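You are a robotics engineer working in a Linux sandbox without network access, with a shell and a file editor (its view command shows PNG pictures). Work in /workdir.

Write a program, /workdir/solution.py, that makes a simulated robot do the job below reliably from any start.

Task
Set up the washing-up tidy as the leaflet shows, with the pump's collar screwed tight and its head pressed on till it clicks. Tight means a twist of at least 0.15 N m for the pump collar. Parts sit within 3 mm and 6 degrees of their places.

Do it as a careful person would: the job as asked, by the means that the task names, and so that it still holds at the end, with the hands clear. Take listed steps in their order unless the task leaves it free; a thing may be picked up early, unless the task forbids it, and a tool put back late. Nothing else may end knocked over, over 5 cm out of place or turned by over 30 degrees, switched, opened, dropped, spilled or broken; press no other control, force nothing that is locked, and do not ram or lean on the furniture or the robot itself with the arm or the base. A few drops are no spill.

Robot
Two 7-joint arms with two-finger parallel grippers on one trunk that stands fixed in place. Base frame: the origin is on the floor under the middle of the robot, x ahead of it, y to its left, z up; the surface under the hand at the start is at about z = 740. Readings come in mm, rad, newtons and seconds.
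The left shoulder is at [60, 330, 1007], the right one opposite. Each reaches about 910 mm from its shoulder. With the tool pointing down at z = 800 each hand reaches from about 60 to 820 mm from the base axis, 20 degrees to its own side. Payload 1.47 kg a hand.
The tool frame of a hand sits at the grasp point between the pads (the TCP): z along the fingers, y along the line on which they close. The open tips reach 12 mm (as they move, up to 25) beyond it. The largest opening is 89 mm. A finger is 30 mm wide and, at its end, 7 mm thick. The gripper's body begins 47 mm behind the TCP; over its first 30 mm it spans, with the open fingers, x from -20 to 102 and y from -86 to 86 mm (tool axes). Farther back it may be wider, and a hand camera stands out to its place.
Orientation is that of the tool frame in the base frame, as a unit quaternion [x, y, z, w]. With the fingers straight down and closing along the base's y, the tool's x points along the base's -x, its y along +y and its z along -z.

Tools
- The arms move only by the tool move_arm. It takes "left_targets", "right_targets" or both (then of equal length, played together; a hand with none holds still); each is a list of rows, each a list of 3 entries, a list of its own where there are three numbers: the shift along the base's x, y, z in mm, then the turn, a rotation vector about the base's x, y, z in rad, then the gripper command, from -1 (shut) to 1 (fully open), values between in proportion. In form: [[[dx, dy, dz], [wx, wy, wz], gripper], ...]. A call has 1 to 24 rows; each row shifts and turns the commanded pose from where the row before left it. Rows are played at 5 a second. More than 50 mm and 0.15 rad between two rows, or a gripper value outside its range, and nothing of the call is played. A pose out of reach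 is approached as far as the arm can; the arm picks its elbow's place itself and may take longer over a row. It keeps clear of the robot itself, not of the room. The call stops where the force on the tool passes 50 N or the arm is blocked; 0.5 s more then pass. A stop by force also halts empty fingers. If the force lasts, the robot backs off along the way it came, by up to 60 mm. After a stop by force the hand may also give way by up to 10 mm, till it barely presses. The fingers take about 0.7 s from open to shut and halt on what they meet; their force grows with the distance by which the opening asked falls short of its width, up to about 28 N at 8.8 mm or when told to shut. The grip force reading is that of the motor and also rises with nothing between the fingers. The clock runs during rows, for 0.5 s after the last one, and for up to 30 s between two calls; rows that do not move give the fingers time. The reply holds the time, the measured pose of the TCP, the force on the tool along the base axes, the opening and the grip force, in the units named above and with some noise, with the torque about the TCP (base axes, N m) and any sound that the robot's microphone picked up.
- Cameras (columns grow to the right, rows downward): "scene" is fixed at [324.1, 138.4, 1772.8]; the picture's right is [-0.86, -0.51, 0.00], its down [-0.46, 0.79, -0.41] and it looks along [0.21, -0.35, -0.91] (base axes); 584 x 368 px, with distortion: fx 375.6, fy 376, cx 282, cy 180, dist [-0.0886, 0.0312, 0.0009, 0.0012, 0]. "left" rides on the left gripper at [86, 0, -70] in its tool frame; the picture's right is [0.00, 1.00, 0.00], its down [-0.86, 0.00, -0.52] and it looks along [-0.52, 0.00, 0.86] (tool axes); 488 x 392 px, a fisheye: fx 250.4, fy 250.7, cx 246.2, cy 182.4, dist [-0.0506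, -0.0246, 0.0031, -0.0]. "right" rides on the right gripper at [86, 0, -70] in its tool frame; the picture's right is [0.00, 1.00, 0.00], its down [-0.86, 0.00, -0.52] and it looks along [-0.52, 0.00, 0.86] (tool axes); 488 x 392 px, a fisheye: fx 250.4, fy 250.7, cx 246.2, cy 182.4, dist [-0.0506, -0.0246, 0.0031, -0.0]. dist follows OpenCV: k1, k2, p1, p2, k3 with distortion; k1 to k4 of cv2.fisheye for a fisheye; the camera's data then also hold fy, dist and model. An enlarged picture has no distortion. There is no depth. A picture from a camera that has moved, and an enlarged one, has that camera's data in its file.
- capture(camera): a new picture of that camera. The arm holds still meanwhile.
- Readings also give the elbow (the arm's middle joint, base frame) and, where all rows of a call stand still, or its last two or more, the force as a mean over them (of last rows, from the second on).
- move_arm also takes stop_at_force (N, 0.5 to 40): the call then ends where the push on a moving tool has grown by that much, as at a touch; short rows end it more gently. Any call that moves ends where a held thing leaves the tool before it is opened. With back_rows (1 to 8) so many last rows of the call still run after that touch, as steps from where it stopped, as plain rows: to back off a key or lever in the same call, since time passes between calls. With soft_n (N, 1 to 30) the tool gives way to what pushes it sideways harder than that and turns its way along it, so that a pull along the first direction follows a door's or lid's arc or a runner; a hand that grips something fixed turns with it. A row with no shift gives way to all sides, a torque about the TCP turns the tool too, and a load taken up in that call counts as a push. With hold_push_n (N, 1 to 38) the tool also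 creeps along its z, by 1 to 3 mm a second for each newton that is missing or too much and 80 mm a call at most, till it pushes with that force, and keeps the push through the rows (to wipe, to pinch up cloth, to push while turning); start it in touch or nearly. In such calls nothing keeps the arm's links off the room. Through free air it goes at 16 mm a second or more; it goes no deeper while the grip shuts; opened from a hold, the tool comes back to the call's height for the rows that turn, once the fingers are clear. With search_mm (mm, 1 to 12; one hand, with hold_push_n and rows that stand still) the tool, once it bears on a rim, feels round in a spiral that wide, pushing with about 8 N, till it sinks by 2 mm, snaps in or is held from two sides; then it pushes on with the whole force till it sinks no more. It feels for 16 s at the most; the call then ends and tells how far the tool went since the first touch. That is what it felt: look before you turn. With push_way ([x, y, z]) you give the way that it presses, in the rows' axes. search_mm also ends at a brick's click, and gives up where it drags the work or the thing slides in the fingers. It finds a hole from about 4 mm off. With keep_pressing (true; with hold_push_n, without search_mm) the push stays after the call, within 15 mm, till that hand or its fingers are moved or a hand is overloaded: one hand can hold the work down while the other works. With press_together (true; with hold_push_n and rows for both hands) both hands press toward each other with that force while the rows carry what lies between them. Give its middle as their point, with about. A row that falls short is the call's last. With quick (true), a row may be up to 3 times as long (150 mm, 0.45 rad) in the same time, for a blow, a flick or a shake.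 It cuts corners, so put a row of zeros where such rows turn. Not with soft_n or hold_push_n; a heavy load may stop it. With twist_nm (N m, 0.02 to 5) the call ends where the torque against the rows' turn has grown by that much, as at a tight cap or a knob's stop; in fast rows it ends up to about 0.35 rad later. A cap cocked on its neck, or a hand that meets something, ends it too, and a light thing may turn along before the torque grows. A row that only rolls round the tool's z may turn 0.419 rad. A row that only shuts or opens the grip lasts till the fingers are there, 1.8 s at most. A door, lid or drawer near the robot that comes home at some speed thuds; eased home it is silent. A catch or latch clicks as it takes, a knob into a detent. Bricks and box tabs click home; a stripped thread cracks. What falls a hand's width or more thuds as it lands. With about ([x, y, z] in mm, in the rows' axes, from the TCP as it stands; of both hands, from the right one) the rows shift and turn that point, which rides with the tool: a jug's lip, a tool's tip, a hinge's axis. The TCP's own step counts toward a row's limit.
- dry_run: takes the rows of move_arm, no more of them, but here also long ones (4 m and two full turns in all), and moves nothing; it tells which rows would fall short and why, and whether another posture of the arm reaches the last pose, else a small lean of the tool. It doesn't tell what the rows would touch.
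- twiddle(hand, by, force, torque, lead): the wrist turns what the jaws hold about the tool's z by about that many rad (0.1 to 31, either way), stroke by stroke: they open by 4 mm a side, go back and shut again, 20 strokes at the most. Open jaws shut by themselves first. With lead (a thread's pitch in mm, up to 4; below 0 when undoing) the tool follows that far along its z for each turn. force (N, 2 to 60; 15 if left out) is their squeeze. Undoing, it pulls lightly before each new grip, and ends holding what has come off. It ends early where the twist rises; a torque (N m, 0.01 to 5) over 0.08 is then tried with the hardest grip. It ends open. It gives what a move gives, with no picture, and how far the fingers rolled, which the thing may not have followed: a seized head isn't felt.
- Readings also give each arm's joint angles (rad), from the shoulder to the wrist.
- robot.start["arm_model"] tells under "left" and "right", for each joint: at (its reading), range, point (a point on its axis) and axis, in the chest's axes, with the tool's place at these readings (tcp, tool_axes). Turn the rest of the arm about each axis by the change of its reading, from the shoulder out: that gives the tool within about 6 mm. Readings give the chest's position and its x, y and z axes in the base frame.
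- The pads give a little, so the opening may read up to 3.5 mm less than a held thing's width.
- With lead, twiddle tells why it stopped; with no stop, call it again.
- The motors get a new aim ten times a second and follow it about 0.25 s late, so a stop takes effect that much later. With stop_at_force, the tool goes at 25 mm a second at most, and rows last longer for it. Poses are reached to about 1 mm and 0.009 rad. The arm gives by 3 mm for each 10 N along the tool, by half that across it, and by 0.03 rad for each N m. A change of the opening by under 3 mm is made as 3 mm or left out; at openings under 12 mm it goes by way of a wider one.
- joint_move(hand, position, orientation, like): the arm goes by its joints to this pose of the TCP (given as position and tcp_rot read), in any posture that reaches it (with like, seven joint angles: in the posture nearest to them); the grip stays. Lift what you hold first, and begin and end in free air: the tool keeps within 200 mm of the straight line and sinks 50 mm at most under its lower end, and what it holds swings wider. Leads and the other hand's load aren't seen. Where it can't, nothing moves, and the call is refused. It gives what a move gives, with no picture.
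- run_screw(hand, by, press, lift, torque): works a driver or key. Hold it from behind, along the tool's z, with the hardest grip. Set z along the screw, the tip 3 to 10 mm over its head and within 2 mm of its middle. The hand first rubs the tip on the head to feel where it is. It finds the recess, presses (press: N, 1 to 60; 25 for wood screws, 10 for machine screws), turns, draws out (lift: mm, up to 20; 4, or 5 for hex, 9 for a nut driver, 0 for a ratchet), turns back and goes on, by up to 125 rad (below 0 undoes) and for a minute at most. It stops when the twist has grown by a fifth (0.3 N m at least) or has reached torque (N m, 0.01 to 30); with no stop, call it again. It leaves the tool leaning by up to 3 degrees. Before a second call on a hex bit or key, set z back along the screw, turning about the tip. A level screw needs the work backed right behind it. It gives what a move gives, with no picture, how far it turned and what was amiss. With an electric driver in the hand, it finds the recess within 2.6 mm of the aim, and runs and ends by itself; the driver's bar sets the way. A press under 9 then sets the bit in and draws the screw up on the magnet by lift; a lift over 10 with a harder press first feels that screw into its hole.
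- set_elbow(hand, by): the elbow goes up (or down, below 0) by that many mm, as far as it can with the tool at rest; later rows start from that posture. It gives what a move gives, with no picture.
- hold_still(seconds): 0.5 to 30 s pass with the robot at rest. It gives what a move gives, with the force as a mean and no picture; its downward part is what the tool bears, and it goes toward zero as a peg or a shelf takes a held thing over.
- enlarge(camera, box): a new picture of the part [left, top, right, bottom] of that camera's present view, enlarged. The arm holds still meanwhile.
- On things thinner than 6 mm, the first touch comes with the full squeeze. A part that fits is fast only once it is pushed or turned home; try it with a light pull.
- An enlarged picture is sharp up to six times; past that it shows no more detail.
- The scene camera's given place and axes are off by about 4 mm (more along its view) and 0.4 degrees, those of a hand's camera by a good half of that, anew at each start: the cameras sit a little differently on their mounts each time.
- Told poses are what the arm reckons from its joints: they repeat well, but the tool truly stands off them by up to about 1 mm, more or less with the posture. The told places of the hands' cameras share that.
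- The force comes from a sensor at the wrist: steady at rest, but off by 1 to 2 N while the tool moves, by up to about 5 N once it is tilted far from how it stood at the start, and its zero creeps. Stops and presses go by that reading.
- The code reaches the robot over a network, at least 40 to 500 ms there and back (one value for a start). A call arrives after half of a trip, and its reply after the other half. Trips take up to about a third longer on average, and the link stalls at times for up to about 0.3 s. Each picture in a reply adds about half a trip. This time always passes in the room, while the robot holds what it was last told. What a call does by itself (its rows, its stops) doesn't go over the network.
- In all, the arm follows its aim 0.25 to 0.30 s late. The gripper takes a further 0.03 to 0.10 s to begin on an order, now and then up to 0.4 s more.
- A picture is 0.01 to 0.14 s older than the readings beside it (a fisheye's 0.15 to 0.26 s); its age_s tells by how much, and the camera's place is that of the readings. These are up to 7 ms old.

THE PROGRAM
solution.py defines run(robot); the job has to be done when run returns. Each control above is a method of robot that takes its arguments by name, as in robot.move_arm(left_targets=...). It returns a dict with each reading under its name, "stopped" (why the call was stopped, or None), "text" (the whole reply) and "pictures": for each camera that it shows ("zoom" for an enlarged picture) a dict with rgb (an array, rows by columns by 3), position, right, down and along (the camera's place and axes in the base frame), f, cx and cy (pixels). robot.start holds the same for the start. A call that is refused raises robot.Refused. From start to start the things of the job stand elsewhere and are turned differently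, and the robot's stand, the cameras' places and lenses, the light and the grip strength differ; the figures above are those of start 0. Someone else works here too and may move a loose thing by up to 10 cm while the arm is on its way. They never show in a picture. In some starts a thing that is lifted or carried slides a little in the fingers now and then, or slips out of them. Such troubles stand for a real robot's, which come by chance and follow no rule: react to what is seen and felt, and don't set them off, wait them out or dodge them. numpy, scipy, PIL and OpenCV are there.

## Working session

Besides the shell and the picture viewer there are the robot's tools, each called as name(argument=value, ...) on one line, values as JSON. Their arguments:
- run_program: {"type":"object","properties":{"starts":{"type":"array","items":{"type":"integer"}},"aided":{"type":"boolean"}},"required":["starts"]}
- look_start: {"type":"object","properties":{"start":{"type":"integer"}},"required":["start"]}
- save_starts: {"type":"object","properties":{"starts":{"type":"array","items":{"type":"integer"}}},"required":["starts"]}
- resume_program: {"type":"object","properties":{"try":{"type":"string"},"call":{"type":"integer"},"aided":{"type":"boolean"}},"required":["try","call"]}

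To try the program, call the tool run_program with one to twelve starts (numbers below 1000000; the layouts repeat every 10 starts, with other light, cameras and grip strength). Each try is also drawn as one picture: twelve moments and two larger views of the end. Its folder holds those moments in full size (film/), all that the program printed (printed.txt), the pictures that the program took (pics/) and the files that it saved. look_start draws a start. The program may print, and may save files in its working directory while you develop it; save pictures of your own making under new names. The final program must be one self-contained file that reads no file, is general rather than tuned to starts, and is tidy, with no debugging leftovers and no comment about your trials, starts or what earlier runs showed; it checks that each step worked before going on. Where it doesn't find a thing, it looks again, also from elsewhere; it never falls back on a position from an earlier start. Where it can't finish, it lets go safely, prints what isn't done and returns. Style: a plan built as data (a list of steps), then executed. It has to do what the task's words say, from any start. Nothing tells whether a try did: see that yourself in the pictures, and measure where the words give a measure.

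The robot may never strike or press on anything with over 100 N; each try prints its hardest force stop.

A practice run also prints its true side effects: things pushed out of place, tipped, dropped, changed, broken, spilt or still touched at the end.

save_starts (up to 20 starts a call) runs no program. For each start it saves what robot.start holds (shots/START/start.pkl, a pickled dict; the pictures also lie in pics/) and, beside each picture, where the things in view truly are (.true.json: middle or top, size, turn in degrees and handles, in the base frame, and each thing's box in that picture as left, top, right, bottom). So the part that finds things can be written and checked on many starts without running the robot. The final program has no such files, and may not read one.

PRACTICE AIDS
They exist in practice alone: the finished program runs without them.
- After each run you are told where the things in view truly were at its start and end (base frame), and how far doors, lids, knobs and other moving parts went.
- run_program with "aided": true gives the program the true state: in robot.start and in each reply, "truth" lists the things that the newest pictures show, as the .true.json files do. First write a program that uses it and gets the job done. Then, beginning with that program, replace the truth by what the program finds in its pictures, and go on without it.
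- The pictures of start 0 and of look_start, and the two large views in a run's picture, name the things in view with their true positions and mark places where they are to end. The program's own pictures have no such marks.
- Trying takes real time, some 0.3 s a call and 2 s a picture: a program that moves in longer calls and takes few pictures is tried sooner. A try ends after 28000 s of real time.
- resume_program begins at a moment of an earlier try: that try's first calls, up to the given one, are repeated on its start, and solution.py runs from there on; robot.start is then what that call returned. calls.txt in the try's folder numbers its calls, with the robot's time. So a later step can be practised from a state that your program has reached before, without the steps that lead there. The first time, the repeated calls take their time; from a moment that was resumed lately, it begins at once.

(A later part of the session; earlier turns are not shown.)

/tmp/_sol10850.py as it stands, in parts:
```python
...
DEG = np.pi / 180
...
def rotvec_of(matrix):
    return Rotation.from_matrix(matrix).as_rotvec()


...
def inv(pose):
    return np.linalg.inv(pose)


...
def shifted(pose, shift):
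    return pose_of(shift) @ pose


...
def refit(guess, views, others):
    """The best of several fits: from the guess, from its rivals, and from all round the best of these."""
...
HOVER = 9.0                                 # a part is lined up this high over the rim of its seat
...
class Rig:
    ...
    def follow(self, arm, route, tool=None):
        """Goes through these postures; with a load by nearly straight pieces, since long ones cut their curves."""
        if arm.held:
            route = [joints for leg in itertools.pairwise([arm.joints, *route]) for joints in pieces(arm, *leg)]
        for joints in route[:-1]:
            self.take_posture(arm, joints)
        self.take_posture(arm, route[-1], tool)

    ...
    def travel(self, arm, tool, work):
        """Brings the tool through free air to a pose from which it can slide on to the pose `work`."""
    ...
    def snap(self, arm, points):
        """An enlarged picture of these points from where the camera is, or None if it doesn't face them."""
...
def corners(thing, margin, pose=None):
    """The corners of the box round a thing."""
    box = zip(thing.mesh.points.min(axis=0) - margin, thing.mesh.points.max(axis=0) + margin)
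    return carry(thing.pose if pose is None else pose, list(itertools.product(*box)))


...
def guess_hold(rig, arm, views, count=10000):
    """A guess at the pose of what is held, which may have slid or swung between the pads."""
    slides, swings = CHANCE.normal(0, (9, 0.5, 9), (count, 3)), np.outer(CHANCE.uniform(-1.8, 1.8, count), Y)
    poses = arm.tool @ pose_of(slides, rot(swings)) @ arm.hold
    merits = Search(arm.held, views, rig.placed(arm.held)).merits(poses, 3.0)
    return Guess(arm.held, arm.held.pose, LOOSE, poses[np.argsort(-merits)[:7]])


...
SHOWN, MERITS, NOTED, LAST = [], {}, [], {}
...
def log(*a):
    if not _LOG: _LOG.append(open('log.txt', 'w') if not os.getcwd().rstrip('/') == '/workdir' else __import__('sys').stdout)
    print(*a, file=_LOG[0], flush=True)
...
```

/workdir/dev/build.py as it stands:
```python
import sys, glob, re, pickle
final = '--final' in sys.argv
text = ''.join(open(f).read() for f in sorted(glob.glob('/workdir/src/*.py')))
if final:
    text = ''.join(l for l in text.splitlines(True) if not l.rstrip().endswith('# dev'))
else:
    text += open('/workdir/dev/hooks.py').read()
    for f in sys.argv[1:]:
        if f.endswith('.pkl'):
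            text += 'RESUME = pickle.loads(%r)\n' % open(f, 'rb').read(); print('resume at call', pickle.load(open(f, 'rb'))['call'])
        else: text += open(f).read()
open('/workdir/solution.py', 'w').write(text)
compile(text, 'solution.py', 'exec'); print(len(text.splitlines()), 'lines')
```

```bash
cd /workdir && cat > dev/x_swing.py <<'EOF'
def put_in(rig, seat, move):
    arm = move.arm; at = move.end @ inv(arm.hold); back = arm.tool
    def check():
        v = rig.snap(arm, corners(arm.held, 25))
        g = refit(guess_hold(rig, arm, [v]), [v], [])
        rel = inv(arm.tool) @ g.pose @ inv(arm.hold)
        log('      call %d t %.0f swing %.0f shift %s score %.2f' % (rig.robot.n, LAST['t'], rotvec_of(rel[:3, :3])[1] / DEG, np.round(rel[:3, 3]), g.score))
    for k in range(8):
        log('  there'); rig.travel(arm, shifted(at, (seat.depth + HOVER + 15) * Z), at); check()
        if k == 0:
            b = np.array([-0.46,0.56,0.03,1.17,0.99,1.55,-1.79]); rig.follow(arm, [b]); log('  the long leg'); check()
        log('  back'); rig.travel(arm, back, arm.source); check()
    raise SystemExit
_run = run
def run(robot):
    with suppress(SystemExit): _run(robot)
EOF
python3 dev/build.py dev/x_swing.py runs/038_start119/state4.pkl
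```

```text
resume at call 176
2320 lines
```

resume_program(try="038_start119", call=176)

```text
start 119: the program ran to its end; ended at 1248 s after 498 calls; force stops 0; side effects: tidy bottle is still touched; picture: runs/052_start119/film.png
truly, at the start (base frame, mm): sponge cradle middle [444.0, 2.0, 770.0], turned -113.0 degrees; brush dish middle [616.0, -205.0, 763.0], turned -90.0 degrees; palm brush middle [671.0, -140.0, 786.0], turned -90.0 degrees; square flask middle [629.0, 370.0, 766.0], turned 75.0 degrees; pump barrel middle [651.0, 195.0, 823.0], turned -90.0 degrees; cloth rail middle [704.0, 0.0, 823.0], turned -90.0 degrees; pump collar middle [709.0, 212.0, 759.0], turned -3.0 degrees; pump head middle [666.0, 37.0, 761.0], turned -90.0 degrees; tidy tray middle [561.0, 10.0, 762.0], turned -90.0 degrees; tidy parts board middle [586.0, 10.0, 767.0], turned -90.0 degrees
truly, at the end (base frame, mm): sponge cradle middle [547.0, 10.0, 780.0], turned 90.0 degrees; brush dish middle [549.0, -72.0, 772.0], turned 120.0 degrees; palm brush middle [548.0, -71.0, 800.0], turned -107.0 degrees; square flask middle [596.0, 203.0, 815.0], turned -76.0 degrees; pump barrel middle [652.0, 197.0, 824.0], turned -90.0 degrees; cloth rail middle [704.0, 0.0, 823.0], turned -90.0 degrees; pump collar middle [709.0, 212.0, 759.0], turned -3.0 degrees; pump head middle [666.0, 38.0, 761.0], turned -90.0 degrees; tidy parts board middle [586.0, 10.0, 767.0], turned -90.0 degrees; tidy tray middle [561.0, 10.0, 762.0], turned -90.0 degrees
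stand the flask in the square pocket: the left arm has no free way there
stand the flask in the square pocket: the flask slipped out of the fingers
```

```bash
cd /workdir && cut -c1-200 runs/052_start119/log.txt
```

```text
start
STEP 4 stand the flask in the square pocket call 177 t 364.0 cpu 0
  move flask left cost 3.9 w 52 flaw 0.0 seat | tilt 45 az -105 cam -105 -> tilt 45 az -90 cam 90 at [561.  93. 759.] up [0. 0. 1.]
   [0] flask mid [628.7 373.6 765.9] tilt 90.0 yaw -24.3 score 0.71 C 0.66 [0.78 0.67] share [1. 1.] moved 3.8 {t90 s0.72 C0.62 g363 c0.98 | t90 s0.72 C0.62 g363 c0.98 | t90 s0.72 C0.62 g363 c0.98}
   gripped 51.8 of 52.0 off [-0.1 -0.4  0.1] force [ 0.5 -0.3  0.6]
   [1] flask mid [627.8 374.6 789.7] tilt 91.3 yaw -83.0 score 0.66 C 0.60 [0.67 0.67] share [0.84 0.97] moved 1.5 
  move flask left cost 2.3 w 52 flaw 0.0 seat | tilt 45 az -105 cam -105 -> tilt 46 az -89 cam 90 at [561.  93. 759.] up [0. 0. 1.]
  there
      call 204 t 415 swing -4 shift [ 1. -2.  2.] score 0.61
  the long leg
      call 211 t 427 swing -2 shift [-0. -0.  6.] score 0.55
  back
      call 215 t 432 swing -5 shift [ 1. -0.  3.] score 0.61
  there
      call 224 t 452 swing -6 shift [ 2. -2.  3.] score 0.65
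  back
      call 235 t 470 swing -7 shift [ 1. -0.  4.] score 0.63
  there
      call 245 t 487 swing -6 shift [-1. -2.  5.] score 0.62
  back
      call 255 t 506 swing -15 shift [ 6. -1.  6.] score 0.66
  there
      call 265 t 529 swing -10 shift [ 2. -1.  8.] score 0.59
  back
      call 275 t 553 swing -15 shift [ 6. -1.  6.] score 0.68
  there
      call 285 t 571 swing -10 shift [ 1. -1.  8.] score 0.59
  back
      call 295 t 588 swing -14 shift [ 6. -1.  7.] score 0.66
  there
      call 306 t 607 swing -15 shift [ 2. -1. 11.] score 0.53
  back
      call 316 t 625 swing -21 shift [ 7. -1.  9.] score 0.66
  there
      call 327 t 643 swing -16 shift [ 2. -1. 10.] score 0.54
  back
      call 337 t 660 swing -19 shift [11. -1. 14.] score 0.66
  there
>>> stand the flask in the square pocket: the left arm has no free way there
   bears at [-0.5 -0.4  2.7 -0.   0.1 -0.3] force [ 0.3 -0.4  1.3]
  seek flask [([621.0, 355.0, 767.0], 0.51)]
   [2] flask mid [621.9 356.2 766.7] tilt 90.2 yaw -93.7 score 0.77 C 0.79 [0.86 0.71] share [0.96 1.  ] moved -1.0 {t90 s0.79 C0.78 g414 c0.95 | t90 s0.79 C0.78 g414 c0.95}
  move flask left cost 3.9 w 52 flaw 0.0 seat | tilt 45 az -106 cam -106 -> tilt 45 az -90 cam 90 at [561.  93. 759.] up [0. 0. 1.]
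   [3] flask mid [623.  358.6 765.9] tilt 90.1 yaw -172.6 score 0.77 C 0.74 [0.84 0.72] share [0.99 1.  ] moved 2.7 {t90 s0.78 C0.75 g396 c0.96 | t90 s0.78 C0.75 g396 c0.96}
   gripped 51.8 of 52.0 off [-0.2  0.5 -0.4] force [ 0.5 -0.4  0.4]
   [4] flask mid [622.1 358.4 789.7] tilt 87.5 yaw 94.1 score 0.68 C 0.61 [0.81 0.6 ] share [0.88 0.96] moved 2.1 
  move flask left cost 1.9 w 52 flaw 0.0 seat | tilt 45 az -106 cam -106 -> tilt 42 az -90 cam 89 at [561.  93. 759.] up [0. 0. 1.]
  there
      call 378 t 745 swing 2 shift [-2. -1.  0.] score 0.60
  the long leg
      call 385 t 757 swing 0 shift [-4. -0.  1.] score 0.60
  back
      call 390 t 764 swing -2 shift [-1. -0.  1.] score 0.63
  there
      call 401 t 784 swing -1 shift [-2. -1.  1.] score 0.61
  back
      call 412 t 803 swing -2 shift [-0. -0.  0.] score 0.64
  there
      call 422 t 822 swing -1 shift [-2. -2.  1.] score 0.61
  back
      call 434 t 844 swing -7 shift [ 1. -0.  0.] score 0.62
  there
      call 444 t 862 swing -9 shift [ 4. -2.  6.] score 0.61
  back
      call 454 t 880 swing -10 shift [10. -1.  9.] score 0.70
  there
      call 463 t 903 swing -10 shift [10. -1.  8.] score 0.65
  back
      call 474 t 921 swing -8 shift [13. -1. 15.] score 0.68
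  there
      call 484 t 939 swing -9 shift [12. -1. 16.] score 0.60
  back
   ! call 488 t 948 joint_move  stopped (left hand): the held thing left the tool; the commanded pose is now the measured one  
>>> stand the flask in the square pocket: the flask slipped out of the fingers
  seek flask [([591.0, 223.0, 777.0], 0.44)]
   [5] flask mid [590.8 224.1 776.1] tilt 90.0 yaw 1.7 score 0.77 C 0.77 [0.85 0.72] share [1.   0.95] moved -1.0 {t90 s0.77 C0.78 g423 c0.91 | t90 s0.77 C0.78 g423 c0.91}
  move flask left cost 4.0 w 52 flaw 0.0 seat | tilt 45 az -76 cam 103 -> tilt 45 az 90 cam 90 at [561.  93. 759.] up [0. 0. 1.]
   [6] flask mid [591.3 224.6 776.3] tilt 89.9 yaw 129.0 score 0.68 C 0.80 [0.87 0.5 ] share [1. 1.] moved 0.8 {t90 s0.67 C0.79 g360 c0.91 | t90 s0.67 C0.81 g363 c0.89}
   gripped 51.8 of 52.0 off [-0.2  1.1 -0.6] force [ 0.4 -0.5  0.8]
   [7] flask mid [591.1 224.  821.5] tilt 89.6 yaw -68.5 score 0.70 C 0.75 [0.84 0.59] share [0.83 0.86] moved 0.7 
  move flask left cost 1.8 w 52 flaw 0.0 seat | tilt 45 az -76 cam 104 -> tilt 45 az 90 cam 90 at [561.  93. 759.] up [0. 0. 1.]
  there
      call 523 t 1010 swing -0 shift [-1.  0.  0.] score 0.63
  the long leg
      call 531 t 1024 swing 0 shift [-1.  1.  0.] score 0.61
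  back
      call 539 t 1037 swing 0 shift [-1.  0. -0.] score 0.66
  there
      call 549 t 1051 swing 2 shift [-2. -0.  1.] score 0.62
  back
      call 559 t 1066 swing 6 shift [-4.  0.  3.] score 0.56
  there
      call 569 t 1080 swing 6 shift [-5.  0.  4.] score 0.46
  back
      call 578 t 1093 swing 6 shift [-4.  0.  3.] score 0.56
  there
      call 588 t 1110 swing 7 shift [-9.  0.  7.] score 0.50
  back
      call 598 t 1126 swing 9 shift [-13.   0.  12.] score 0.47
  there
      call 607 t 1140 swing 8 shift [-13.   0.  12.] score 0.48
  back
      call 618 t 1158 swing 12 shift [-12.   0.  12.] score 0.47
  there
      call 628 t 1173 swing 12 shift [-13.   0.  13.] score 0.51
  back
      call 637 t 1186 swing 12 shift [-12.   0.  12.] score 0.48
  there
      call 647 t 1204 swing 12 shift [-13.   0.  13.] score 0.50
  back
      call 656 t 1217 swing 10 shift [-14.  -0.  15.] score 0.45
  there
      call 665 t 1232 swing 9 shift [-14.   0.  14.] score 0.50
  back
      call 674 t 1247 swing 10 shift [-14.   0.  15.] score 0.48
```

```bash
cd /workdir && python3 dev/build.py
```

```text
2303 lines
```

run_program(starts=[120,121,122,123,124,125,126,127,128,129])

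```text
start 120: the program ran to its end; ended at 810 s after 449 calls; force stops 0; side effects: none; picture: runs/053_start120/film.png
truly, at the start (base frame, mm): sponge cradle middle [460.0, -304.0, 771.0], turned 124.0 degrees; brush dish middle [616.0, -305.0, 763.0], turned -90.0 degrees; palm brush middle [766.0, -261.0, 773.0], turned -93.0 degrees; square flask middle [546.0, 151.0, 810.0], turned -166.0 degrees; pump barrel middle [651.0, 95.0, 823.0], turned -90.0 degrees; cloth rail middle [704.0, -100.0, 823.0], turned -90.0 degrees; pump collar middle [803.0, -93.0, 749.0], turned -58.0 degrees; pump head middle [748.0, 75.0, 751.0], turned -24.0 degrees; tidy tray middle [561.0, -90.0, 762.0], turned -90.0 degrees; tidy parts board middle [586.0, -90.0, 767.0], turned -90.0 degrees
truly, at the end (base frame, mm): sponge cradle middle [549.0, -90.0, 780.0], turned 90.0 degrees; brush dish middle [549.0, -171.0, 772.0], turned -130.0 degrees; palm brush middle [550.0, -171.0, 800.0], turned 34.0 degrees; square flask middle [561.0, -8.0, 819.0], turned 1.0 degrees; pump barrel middle [561.0, -7.0, 843.0], turned 149.0 degrees; cloth rail middle [598.0, -124.0, 828.0], turned 90.0 degrees; pump collar middle [561.0, -8.0, 876.0], turned 116.0 degrees; pump head middle [561.0, -25.0, 914.0], turned -90.0 degrees
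The washing-up tidy is set up.

start 121: the program ran to its end; ended at 711 s after 435 calls; force stops 0; side effects: none; picture: runs/053_start121/film.png
truly, at the start (base frame, mm): sponge cradle middle [492.0, -235.0, 771.0], turned 97.0 degrees; brush dish middle [616.0, -205.0, 763.0], turned -90.0 degrees; palm brush middle [698.0, -176.0, 786.0], turned -84.0 degrees; square flask middle [585.0, 205.0, 810.0], turned -5.0 degrees; pump barrel middle [651.0, 195.0, 823.0], turned -90.0 degrees; cloth rail middle [704.0, 0.0, 823.0], turned -90.0 degrees; pump collar middle [742.0, 175.0, 749.0], turned 40.0 degrees; pump head middle [672.0, 29.0, 761.0], turned 88.0 degrees; tidy tray middle [561.0, 10.0, 762.0], turned -90.0 degrees; tidy parts board middle [586.0, 10.0, 767.0], turned -90.0 degrees
truly, at the end (base frame, mm): sponge cradle middle [548.0, 10.0, 780.0], turned -90.0 degrees; brush dish middle [549.0, -71.0, 772.0], turned 145.0 degrees; palm brush middle [549.0, -72.0, 800.0], turned 110.0 degrees; square flask middle [561.0, 92.0, 819.0], turned 1.0 degrees; pump barrel middle [561.0, 93.0, 843.0], turned 164.0 degrees; cloth rail middle [598.0, -25.0, 828.0], turned -90.0 degrees; pump collar middle [561.0, 92.0, 876.0], turned -158.0 degrees; pump head middle [560.0, 75.0, 914.0], turned -91.0 degrees
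press the pump head on till it clicks: the pump head is not where it was
The washing-up tidy is set up.

start 122: the program ran to its end; ended at 828 s after 450 calls; force stops 0; side effects: none; picture: runs/053_start122/film.png
truly, at the start (base frame, mm): sponge cradle middle [466.0, -341.0, 771.0], turned -111.0 degrees; brush dish middle [601.0, -260.0, 763.0], turned 168.0 degrees; palm brush middle [768.0, -261.0, 779.0], turned -13.0 degrees; square flask middle [561.0, 264.0, 766.0], turned -159.0 degrees; pump barrel middle [651.0, 95.0, 823.0], turned -90.0 degrees; cloth rail middle [704.0, -100.0, 823.0], turned -90.0 degrees; pump collar middle [688.0, -201.0, 759.0], turned 108.0 degrees; pump head middle [666.0, -62.0, 761.0], turned -90.0 degrees; tidy tray middle [561.0, -90.0, 762.0], turned -90.0 degrees; tidy parts board middle [586.0, -90.0, 767.0], turned -90.0 degrees
truly, at the end (base frame, mm): sponge cradle middle [548.0, -90.0, 780.0], turned -90.0 degrees; brush dish middle [549.0, -172.0, 772.0], turned -13.0 degrees; palm brush middle [549.0, -172.0, 800.0], turned 118.0 degrees; square flask middle [561.0, -7.0, 819.0], turned 0.0 degrees; pump barrel middle [562.0, -8.0, 843.0], turned 127.0 degrees; cloth rail middle [598.0, -124.0, 828.0], turned 90.0 degrees; pump collar middle [561.0, -7.0, 876.0], turned -170.0 degrees; pump head middle [561.0, -25.0, 914.0], turned -90.0 degrees
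The washing-up tidy is set up.

start 123: the program ran to its end; ended at 763 s after 422 calls; force stops 0; side effects: none; picture: runs/053_start123/film.png
truly, at the start (base frame, mm): sponge cradle middle [427.0, -84.0, 766.0], turned -132.0 degrees; brush dish middle [643.0, -241.0, 763.0], turned 75.0 degrees; palm brush middle [716.0, -176.0, 786.0], turned -117.0 degrees; square flask middle [541.0, 160.0, 810.0], turned -84.0 degrees; pump barrel middle [651.0, 145.0, 823.0], turned -90.0 degrees; cloth rail middle [704.0, -50.0, 823.0], turned -90.0 degrees; pump collar middle [709.0, 119.0, 759.0], turned 129.0 degrees; pump head middle [793.0, 23.0, 751.0], turned -173.0 degrees; tidy tray middle [561.0, -40.0, 762.0], turned -90.0 degrees; tidy parts board middle [586.0, -40.0, 767.0], turned -90.0 degrees
truly, at the end (base frame, mm): sponge cradle middle [548.0, -40.0, 780.0], turned 90.0 degrees; brush dish middle [549.0, -122.0, 772.0], turned -81.0 degrees; palm brush middle [549.0, -122.0, 800.0], turned 170.0 degrees; square flask middle [561.0, 43.0, 819.0], turned 0.0 degrees; pump barrel middle [560.0, 42.0, 843.0], turned -2.0 degrees; cloth rail middle [598.0, -75.0, 828.0], turned 90.0 degrees; pump collar middle [561.0, 43.0, 876.0], turned -14.0 degrees; pump head middle [561.0, 24.0, 914.0], turned -90.0 degrees
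The washing-up tidy is set up.

start 124: the program ran to its end; ended at 822 s after 477 calls; force stops 0; side effects: none; picture: runs/053_start124/film.png
truly, at the start (base frame, mm): sponge cradle middle [538.0, -250.0, 771.0], turned -18.0 degrees; brush dish middle [773.0, 35.0, 753.0], turned 82.0 degrees; palm brush middle [645.0, -180.0, 786.0], turned -32.0 degrees; square flask middle [575.0, 270.0, 810.0], turned -65.0 degrees; pump barrel middle [651.0, 195.0, 823.0], turned -90.0 degrees; cloth rail middle [704.0, 0.0, 823.0], turned -90.0 degrees; pump collar middle [736.0, 138.0, 754.0], turned -104.0 degrees; pump head middle [657.0, 104.0, 761.0], turned -4.0 degrees; tidy tray middle [561.0, 10.0, 762.0], turned -90.0 degrees; tidy parts board middle [586.0, 10.0, 767.0], turned -90.0 degrees
truly, at the end (base frame, mm): sponge cradle middle [549.0, 10.0, 780.0], turned 90.0 degrees; brush dish middle [548.0, -72.0, 772.0], turned 27.0 degrees; palm brush middle [548.0, -72.0, 800.0], turned -175.0 degrees; square flask middle [561.0, 92.0, 819.0], turned -179.0 degrees; pump barrel middle [561.0, 93.0, 843.0], turned 126.0 degrees; cloth rail middle [598.0, -25.0, 828.0], turned -90.0 degrees; pump collar middle [561.0, 92.0, 876.0], turned 32.0 degrees; pump head middle [561.0, 75.0, 914.0], turned -90.0 degrees
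stand the brush in its dish: the palm brush is not where it was
The washing-up tidy is set up.

start 125: the program ran to its end; ended at 867 s after 403 calls; force stops 0; side effects: none; picture: runs/053_start125/film.png
truly, at the start (base frame, mm): sponge cradle middle [481.0, -45.0, 767.0], turned -85.0 degrees; brush dish middle [666.0, -305.0, 763.0], turned -90.0 degrees; palm brush middle [745.0, -281.0, 786.0], turned -127.0 degrees; square flask middle [638.0, 88.0, 810.0], turned 23.0 degrees; pump barrel middle [701.0, 95.0, 823.0], turned -90.0 degrees; cloth rail middle [754.0, -100.0, 823.0], turned -90.0 degrees; pump collar middle [711.0, -160.0, 759.0], turned -88.0 degrees; pump head middle [876.0, -21.0, 751.0], turned -7.0 degrees; tidy tray middle [611.0, -90.0, 762.0], turned -90.0 degrees
truly, at the end (base frame, mm): sponge cradle middle [598.0, -90.0, 780.0], turned -90.0 degrees; brush dish middle [599.0, -172.0, 772.0], turned 64.0 degrees; palm brush middle [599.0, -171.0, 800.0], turned 3.0 degrees; square flask middle [611.0, -8.0, 819.0], turned -179.0 degrees; pump barrel middle [611.0, -7.0, 843.0], turned -96.0 degrees; cloth rail middle [648.0, -125.0, 828.0], turned -90.0 degrees; pump collar middle [611.0, -8.0, 876.0], turned 173.0 degrees; pump head middle [611.0, -25.0, 914.0], turned -90.0 degrees
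The washing-up tidy is set up.

start 126: the program ran to its end; ended at 731 s after 413 calls; force stops 0; side effects: none; picture: runs/053_start126/film.png
truly, at the start (base frame, mm): sponge cradle middle [479.0, -146.0, 771.0], turned -129.0 degrees; brush dish middle [616.0, -155.0, 763.0], turned -90.0 degrees; palm brush middle [689.0, -70.0, 786.0], turned -99.0 degrees; square flask middle [569.0, 290.0, 810.0], turned -84.0 degrees; pump barrel middle [651.0, 245.0, 823.0], turned -90.0 degrees; cloth rail middle [704.0, 50.0, 823.0], turned -90.0 degrees; pump collar middle [707.0, 265.0, 759.0], turned 93.0 degrees; pump head middle [789.0, 45.0, 751.0], turned 120.0 degrees; tidy tray middle [561.0, 60.0, 762.0], turned -90.0 degrees; tidy parts board middle [586.0, 60.0, 767.0], turned -90.0 degrees
truly, at the end (base frame, mm): sponge cradle middle [549.0, 60.0, 780.0], turned -90.0 degrees; brush dish middle [548.0, -22.0, 772.0], turned -74.0 degrees; palm brush middle [549.0, -22.0, 800.0], turned 44.0 degrees; square flask middle [561.0, 142.0, 819.0], turned -179.0 degrees; pump barrel middle [561.0, 143.0, 843.0], turned -157.0 degrees; cloth rail middle [598.0, 25.0, 828.0], turned 90.0 degrees; pump collar middle [561.0, 142.0, 876.0], turned 163.0 degrees; pump head middle [561.0, 125.0, 914.0], turned -91.0 degrees
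check that all still sits: joint_move was refused: it found no way there; nothing moved
The washing-up tidy is set up.

start 127: the program ran to its end; ended at 768 s after 439 calls; force stops 0; side effects: none; picture: runs/053_start127/film.png
truly, at the start (base frame, mm): sponge cradle middle [424.0, -158.0, 766.0], turned -159.0 degrees; brush dish middle [616.0, -255.0, 763.0], turned -90.0 degrees; palm brush middle [680.0, -238.0, 786.0], turned -85.0 degrees; square flask middle [625.0, 314.0, 766.0], turned 121.0 degrees; pump barrel middle [651.0, 145.0, 823.0], turned -90.0 degrees; cloth rail middle [704.0, -50.0, 823.0], turned -90.0 degrees; pump collar middle [789.0, 20.0, 749.0], turned -152.0 degrees; pump head middle [715.0, 156.0, 761.0], turned -70.0 degrees; tidy tray middle [561.0, -40.0, 762.0], turned -90.0 degrees; tidy parts board middle [586.0, -40.0, 767.0], turned -90.0 degrees
truly, at the end (base frame, mm): sponge cradle middle [548.0, -40.0, 780.0], turned 90.0 degrees; brush dish middle [548.0, -122.0, 772.0], turned -48.0 degrees; palm brush middle [549.0, -122.0, 800.0], turned 73.0 degrees; square flask middle [561.0, 42.0, 819.0], turned 91.0 degrees; pump barrel middle [562.0, 41.0, 843.0], turned 171.0 degrees; cloth rail middle [598.0, -75.0, 828.0], turned 90.0 degrees; pump collar middle [561.0, 42.0, 876.0], turned 160.0 degrees; pump head middle [562.0, 24.0, 914.0], turned -90.0 degrees
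set the sponge cradle into the middle pocket: the sponge cradle is not where it was
The washing-up tidy is set up.

start 128: the program ran to its end; ended at 705 s after 426 calls; force stops 0; side effects: none; picture: runs/053_start128/film.png
truly, at the start (base frame, mm): sponge cradle middle [489.0, -425.0, 766.0], turned -47.0 degrees; brush dish middle [718.0, -357.0, 763.0], turned 129.0 degrees; palm brush middle [765.0, -246.0, 778.0], turned -94.0 degrees; square flask middle [576.0, 22.0, 810.0], turned -85.0 degrees; pump barrel middle [651.0, 45.0, 823.0], turned -90.0 degrees; cloth rail middle [704.0, -150.0, 823.0], turned -90.0 degrees; pump collar middle [746.0, 65.0, 749.0], turned -171.0 degrees; pump head middle [663.0, -200.0, 761.0], turned 109.0 degrees; red tape gun middle [390.0, 594.0, 769.0], turned 10.0 degrees; tidy tray middle [561.0, -140.0, 762.0], turned -90.0 degrees; tidy parts board middle [586.0, -140.0, 767.0], turned -90.0 degrees; brown carton right wall middle [366.0, 815.0, 744.0], turned to 2.0 degrees (shut 90.0, open 0.0); brown carton right bottom flap middle [283.0, 815.0, 744.0], turned to -0.0 degrees (shut 90.0, open 0.0); brown carton back wall middle [366.0, 845.0, 751.0], turned to 178.0 degrees (shut 90.0, open 0.0); brown carton back top flap middle [452.0, 845.0, 751.0], turned to 0.0 degrees (shut 90.0, open 0.0)
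truly, at the end (base frame, mm): sponge cradle middle [548.0, -139.0, 780.0], turned 90.0 degrees; brush dish middle [548.0, -221.0, 772.0], turned 71.0 degrees; palm brush middle [547.0, -221.0, 800.0], turned 26.0 degrees; square flask middle [561.0, -58.0, 819.0], turned -89.0 degrees; pump barrel middle [561.0, -58.0, 843.0], turned -101.0 degrees; cloth rail middle [598.0, -175.0, 828.0], turned -90.0 degrees; pump collar middle [561.0, -58.0, 876.0], turned -144.0 degrees; pump head middle [561.0, -76.0, 914.0], turned -90.0 degrees; tidy tray middle [561.0, -140.0, 762.0], turned -90.0 degrees; red tape gun middle [390.0, 594.0, 769.0], turned 10.0 degrees
truly, parts that move: brown carton right wall turns from 90 (shut) to 0 (open) degrees: 2 at the start, 2 to 2 on the way, 2 at the end; brown carton right bottom flap turns from 90 (shut) to 0 (open) degrees: -0 at the start, -0 to -0 on the way, -0 at the end; brown carton back wall turns from 90 (shut) to 0 (open) degrees: 178 at the start, 178 to 178 on the way, 178 at the end; brown carton back top flap turns from 90 (shut) to 0 (open) degrees: 0 at the start, 0 to 0 on the way, 0 at the end
The washing-up tidy is set up.

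start 129: the program ran to its end; ended at 877 s after 447 calls; force stops 0; side effects: none; picture: runs/053_start129/film.png
truly, at the start (base frame, mm): sponge cradle middle [444.0, 2.0, 770.0], turned -113.0 degrees; brush dish middle [616.0, -205.0, 763.0], turned -90.0 degrees; palm brush middle [671.0, -140.0, 786.0], turned -90.0 degrees; square flask middle [629.0, 371.0, 766.0], turned 75.0 degrees; pump barrel middle [651.0, 195.0, 823.0], turned -90.0 degrees; cloth rail middle [704.0, 0.0, 823.0], turned -90.0 degrees; pump collar middle [709.0, 212.0, 759.0], turned -3.0 degrees; pump head middle [666.0, 38.0, 761.0], turned -90.0 degrees; tidy tray middle [561.0, 10.0, 762.0], turned -90.0 degrees; tidy parts board middle [586.0, 10.0, 767.0], turned -90.0 degrees
truly, at the end (base frame, mm): sponge cradle middle [548.0, 9.0, 780.0], turned 90.0 degrees; brush dish middle [549.0, -71.0, 772.0], turned -62.0 degrees; palm brush middle [549.0, -71.0, 800.0], turned 145.0 degrees; square flask middle [561.0, 92.0, 819.0], turned 91.0 degrees; pump barrel middle [562.0, 92.0, 843.0], turned -177.0 degrees; cloth rail middle [598.0, -25.0, 828.0], turned -90.0 degrees; pump collar middle [561.0, 92.0, 876.0], turned 7.0 degrees; pump head middle [562.0, 74.0, 914.0], turned -90.0 degrees
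The washing-up tidy is set up.
```

```bash
cd /workdir; for s in 120 121 122 123 124 125 126 127 128 129; do echo "== $s"; grep -E "twiddle|HEARD|>>>|refused|BAD|posture|changed|   ! call" runs/053_start$s/log.txt | cut -c1-230; done
```

```text
== 120
   ! call 325 t 550 move_arm 6 stopped in row 16 (right hand): the force on the tool changed by as much as was asked; the commanded pose now lies on the row's line, as far along as   
   ! call 344 t 650 twiddle  the twist at the wrist rose to the torque asked for   fingers rolled: 15.917 strokes: 8
   ! call 378 t 706 move_arm 6 stopped in row 4 (left hand): the force on the tool changed by as much as was asked; the commanded pose now lies on the row's line, as far along as th  
   ! call 384 t 714 move_arm   HEARD  snap
>>> The washing-up tidy is set up.
== 121
   ! call 290 t 434 move_arm 6 stopped in row 16 (left hand): the force on the tool changed by as much as was asked; the commanded pose now lies on the row's line, as far along as t  
   ! call 308 t 517 twiddle  the twist at the wrist rose to the torque asked for   fingers rolled: 15.76 strokes: 7
   [54] BAD pump head mid [670.7  31.6 767.8] tilt 0.0 yaw 69.3 score 0.11 C 0.04 [0.07 0.15] share [1. 1.] moved 6.8 {t0 s0.11 C0.04 g-44 c0.04 | t83 s0.53 C0.04 g24 c0.16 | t90 s0.47 C0.05 g24 c0.15 | t180 s0.58 C0.01 g26 c0.39 
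>>> press the pump head on till it clicks: the pump head is not where it was
   ! call 367 t 612 move_arm 6 stopped in row 4 (left hand): the force on the tool changed by as much as was asked; the commanded pose now lies on the row's line, as far along as th  
   ! call 372 t 618 move_arm   HEARD  snap
>>> The washing-up tidy is set up.
== 122
   ! call 299 t 513 move_arm 6 stopped in row 16 (right hand): the force on the tool changed by as much as was asked; the commanded pose now lies on the row's line, as far along as   
   ! call 315 t 604 twiddle  the twist at the wrist rose to the torque asked for   fingers rolled: 15.76 strokes: 8
   changed [ 3.97 -2.02 -0.83  0.   -0.   -0.23]
   ! call 391 t 734 move_arm 6 stopped in row 3 (right hand): the force on the tool changed by as much as was asked; the commanded pose now lies on the row's line, as far along as t  
   ! call 397 t 742 move_arm   HEARD  snap
>>> The washing-up tidy is set up.
== 123
   [13] BAD pump collar mid [727.1  62.1 765.4] tilt 90.0 yaw 6.2 score 0.25 C 0.07 [0.39 0.11] share [0.91 0.94] moved -1.0 {t90 s0.25 C0.07 g12 c0.84 | t90 s0.29 C0.06 g26 c0.97 | t73 s0.21 C0.04 g6 c0.87 | t74 s0.22 C0.07 g8 c0
   ! call 298 t 488 move_arm 6 stopped in row 15 (left hand): the force on the tool changed by as much as was asked; the commanded pose now lies on the row's line, as far along as t  
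   ! call 315 t 584 twiddle  the twist at the wrist rose to the torque asked for   fingers rolled: 16.109 strokes: 8
   ! call 349 t 640 move_arm 6 stopped in row 4 (left hand): the force on the tool changed by as much as was asked; the commanded pose now lies on the row's line, as far along as th  
   ! call 355 t 648 move_arm   HEARD  snap
>>> The washing-up tidy is set up.
== 124
   [30] BAD palm brush mid [ 649.6 -176.3  789.6] tilt 9.4 yaw -146.0 score 0.08 C 0.05 [0.07 0.08] share [0.93 1.  ] moved 4.7 {t9 s0.08 C0.05 g-79 c0.75 | t58 s0.20 C0.19 g-13 c0.82 | t90 s0.14 C0.07 g-45 c0.80 | t97 s0.16 C0.09
>>> stand the brush in its dish: the palm brush is not where it was
   ! call 343 t 562 move_arm 6 stopped in row 15 (left hand): the force on the tool changed by as much as was asked; the commanded pose now lies on the row's line, as far along as t  
   ! call 359 t 644 twiddle  the twist at the wrist rose to the torque asked for   fingers rolled: 15.691 strokes: 7
   ! call 394 t 698 move_arm 6 stopped in row 4 (left hand): the force on the tool changed by as much as was asked; the commanded pose now lies on the row's line, as far along as th  
   ! call 399 t 705 move_arm   HEARD  snap
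>>> The washing-up tidy is set up.
== 125
   ! call 287 t 575 move_arm 6 stopped in row 16 (right hand): the force on the tool changed by as much as was asked; the commanded pose now lies on the row's line, as far along as   
   ! call 304 t 676 twiddle  the twist at the wrist rose to the torque asked for   fingers rolled: 15.935 strokes: 8
   ! call 348 t 761 move_arm   HEARD  snap
>>> The washing-up tidy is set up.
== 126
   ! call 287 t 462 move_arm 6 stopped in row 16 (left hand): the force on the tool changed by as much as was asked; the commanded pose now lies on the row's line, as far along as t  
   ! call 303 t 554 twiddle  the twist at the wrist rose to the torque asked for   fingers rolled: 15.9 strokes: 7
   ! call 346 t 629 move_arm 6 stopped in row 4 (left hand): the force on the tool changed by as much as was asked; the commanded pose now lies on the row's line, as far along as th  
   ! call 351 t 635 move_arm   HEARD  snap
   refused joint_move it found no way there; nothing moved
   refused joint_move it found no way there; nothing moved
   refused joint_move it found no way there; nothing moved
>>> check that all still sits: joint_move was refused: it found no way there; nothing moved
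>>> The washing-up tidy is set up.
== 127
   [14] BAD sponge cradle mid [ 415.  -158.2  770.1] tilt 0.0 yaw -152.8 score 0.14 C 0.06 [0.14 0.15] share [0.82 1.  ] moved 9.4 {t0 s0.14 C0.06 g-168 c0.30 | t143 s0.23 C0.07 g8 c0.51 | t94 s0.16 C0.08 g-97 c0.81 | t90 s0.23 C0
>>> set the sponge cradle into the middle pocket: the sponge cradle is not where it was
   posture [0.61 0.01 0.   2.02 0.13 0.51 1.81] got [ 0.88  0.01 -0.27  2.02  0.14  0.5   1.8 ]
   ! call 327 t 530 move_arm 6 stopped in row 15 (left hand): the force on the tool changed by as much as was asked; the commanded pose now lies on the row's line, as far along as t  
   ! call 328 t 532 move_arm 6 stopped in row 4 (left hand): the force on the tool changed by as much as was asked; the commanded pose now lies on the row's line, as far along as th  
   ! call 329 t 533 move_arm 6 stopped in row 3 (left hand): the force on the tool changed by as much as was asked; the commanded pose now lies on the row's line, as far along as th  
   ! call 345 t 627 twiddle  the twist at the wrist rose to the torque asked for   fingers rolled: 15.167 strokes: 7
   ! call 384 t 685 move_arm   HEARD  snap
>>> The washing-up tidy is set up.
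== 128
   ! call 289 t 433 move_arm 6 stopped in row 16 (left hand): the force on the tool changed by as much as was asked; the commanded pose now lies on the row's line, as far along as t  
   ! call 307 t 529 twiddle  the twist at the wrist rose to the torque asked for   fingers rolled: 15.795 strokes: 8
   ! call 371 t 630 move_arm 6 stopped in row 4 (right hand): the force on the tool changed by as much as was asked; the commanded pose now lies on the row's line, as far along as t  
   ! call 376 t 636 move_arm   HEARD  snap
>>> The washing-up tidy is set up.
== 129
   [10] BAD sponge cradle mid [ 711.  -237.3  785. ] tilt 90.0 yaw -91.4 score 0.13 C 0.03 [0.12 0.15] share [1. 1.] moved -1.0 {t90 s0.13 C0.03 g-169 c0.31 | t115 s0.23 C0.04 g26 c0.72 | t114 s0.14 C0.07 g-105 c0.46 | t114 s0.15 
   ! call 306 t 564 move_arm 6 stopped in row 16 (left hand): the force on the tool changed by as much as was asked; the commanded pose now lies on the row's line, as far along as t  
   ! call 322 t 654 twiddle  the twist at the wrist rose to the torque asked for   fingers rolled: 15.01 strokes: 7
   ! call 387 t 774 move_arm 6 stopped in row 3 (left hand): the force on the tool changed by as much as was asked; the commanded pose now lies on the row's line, as far along as th  
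   ! call 392 t 781 move_arm   HEARD  snap
>>> The washing-up tidy is set up.
```

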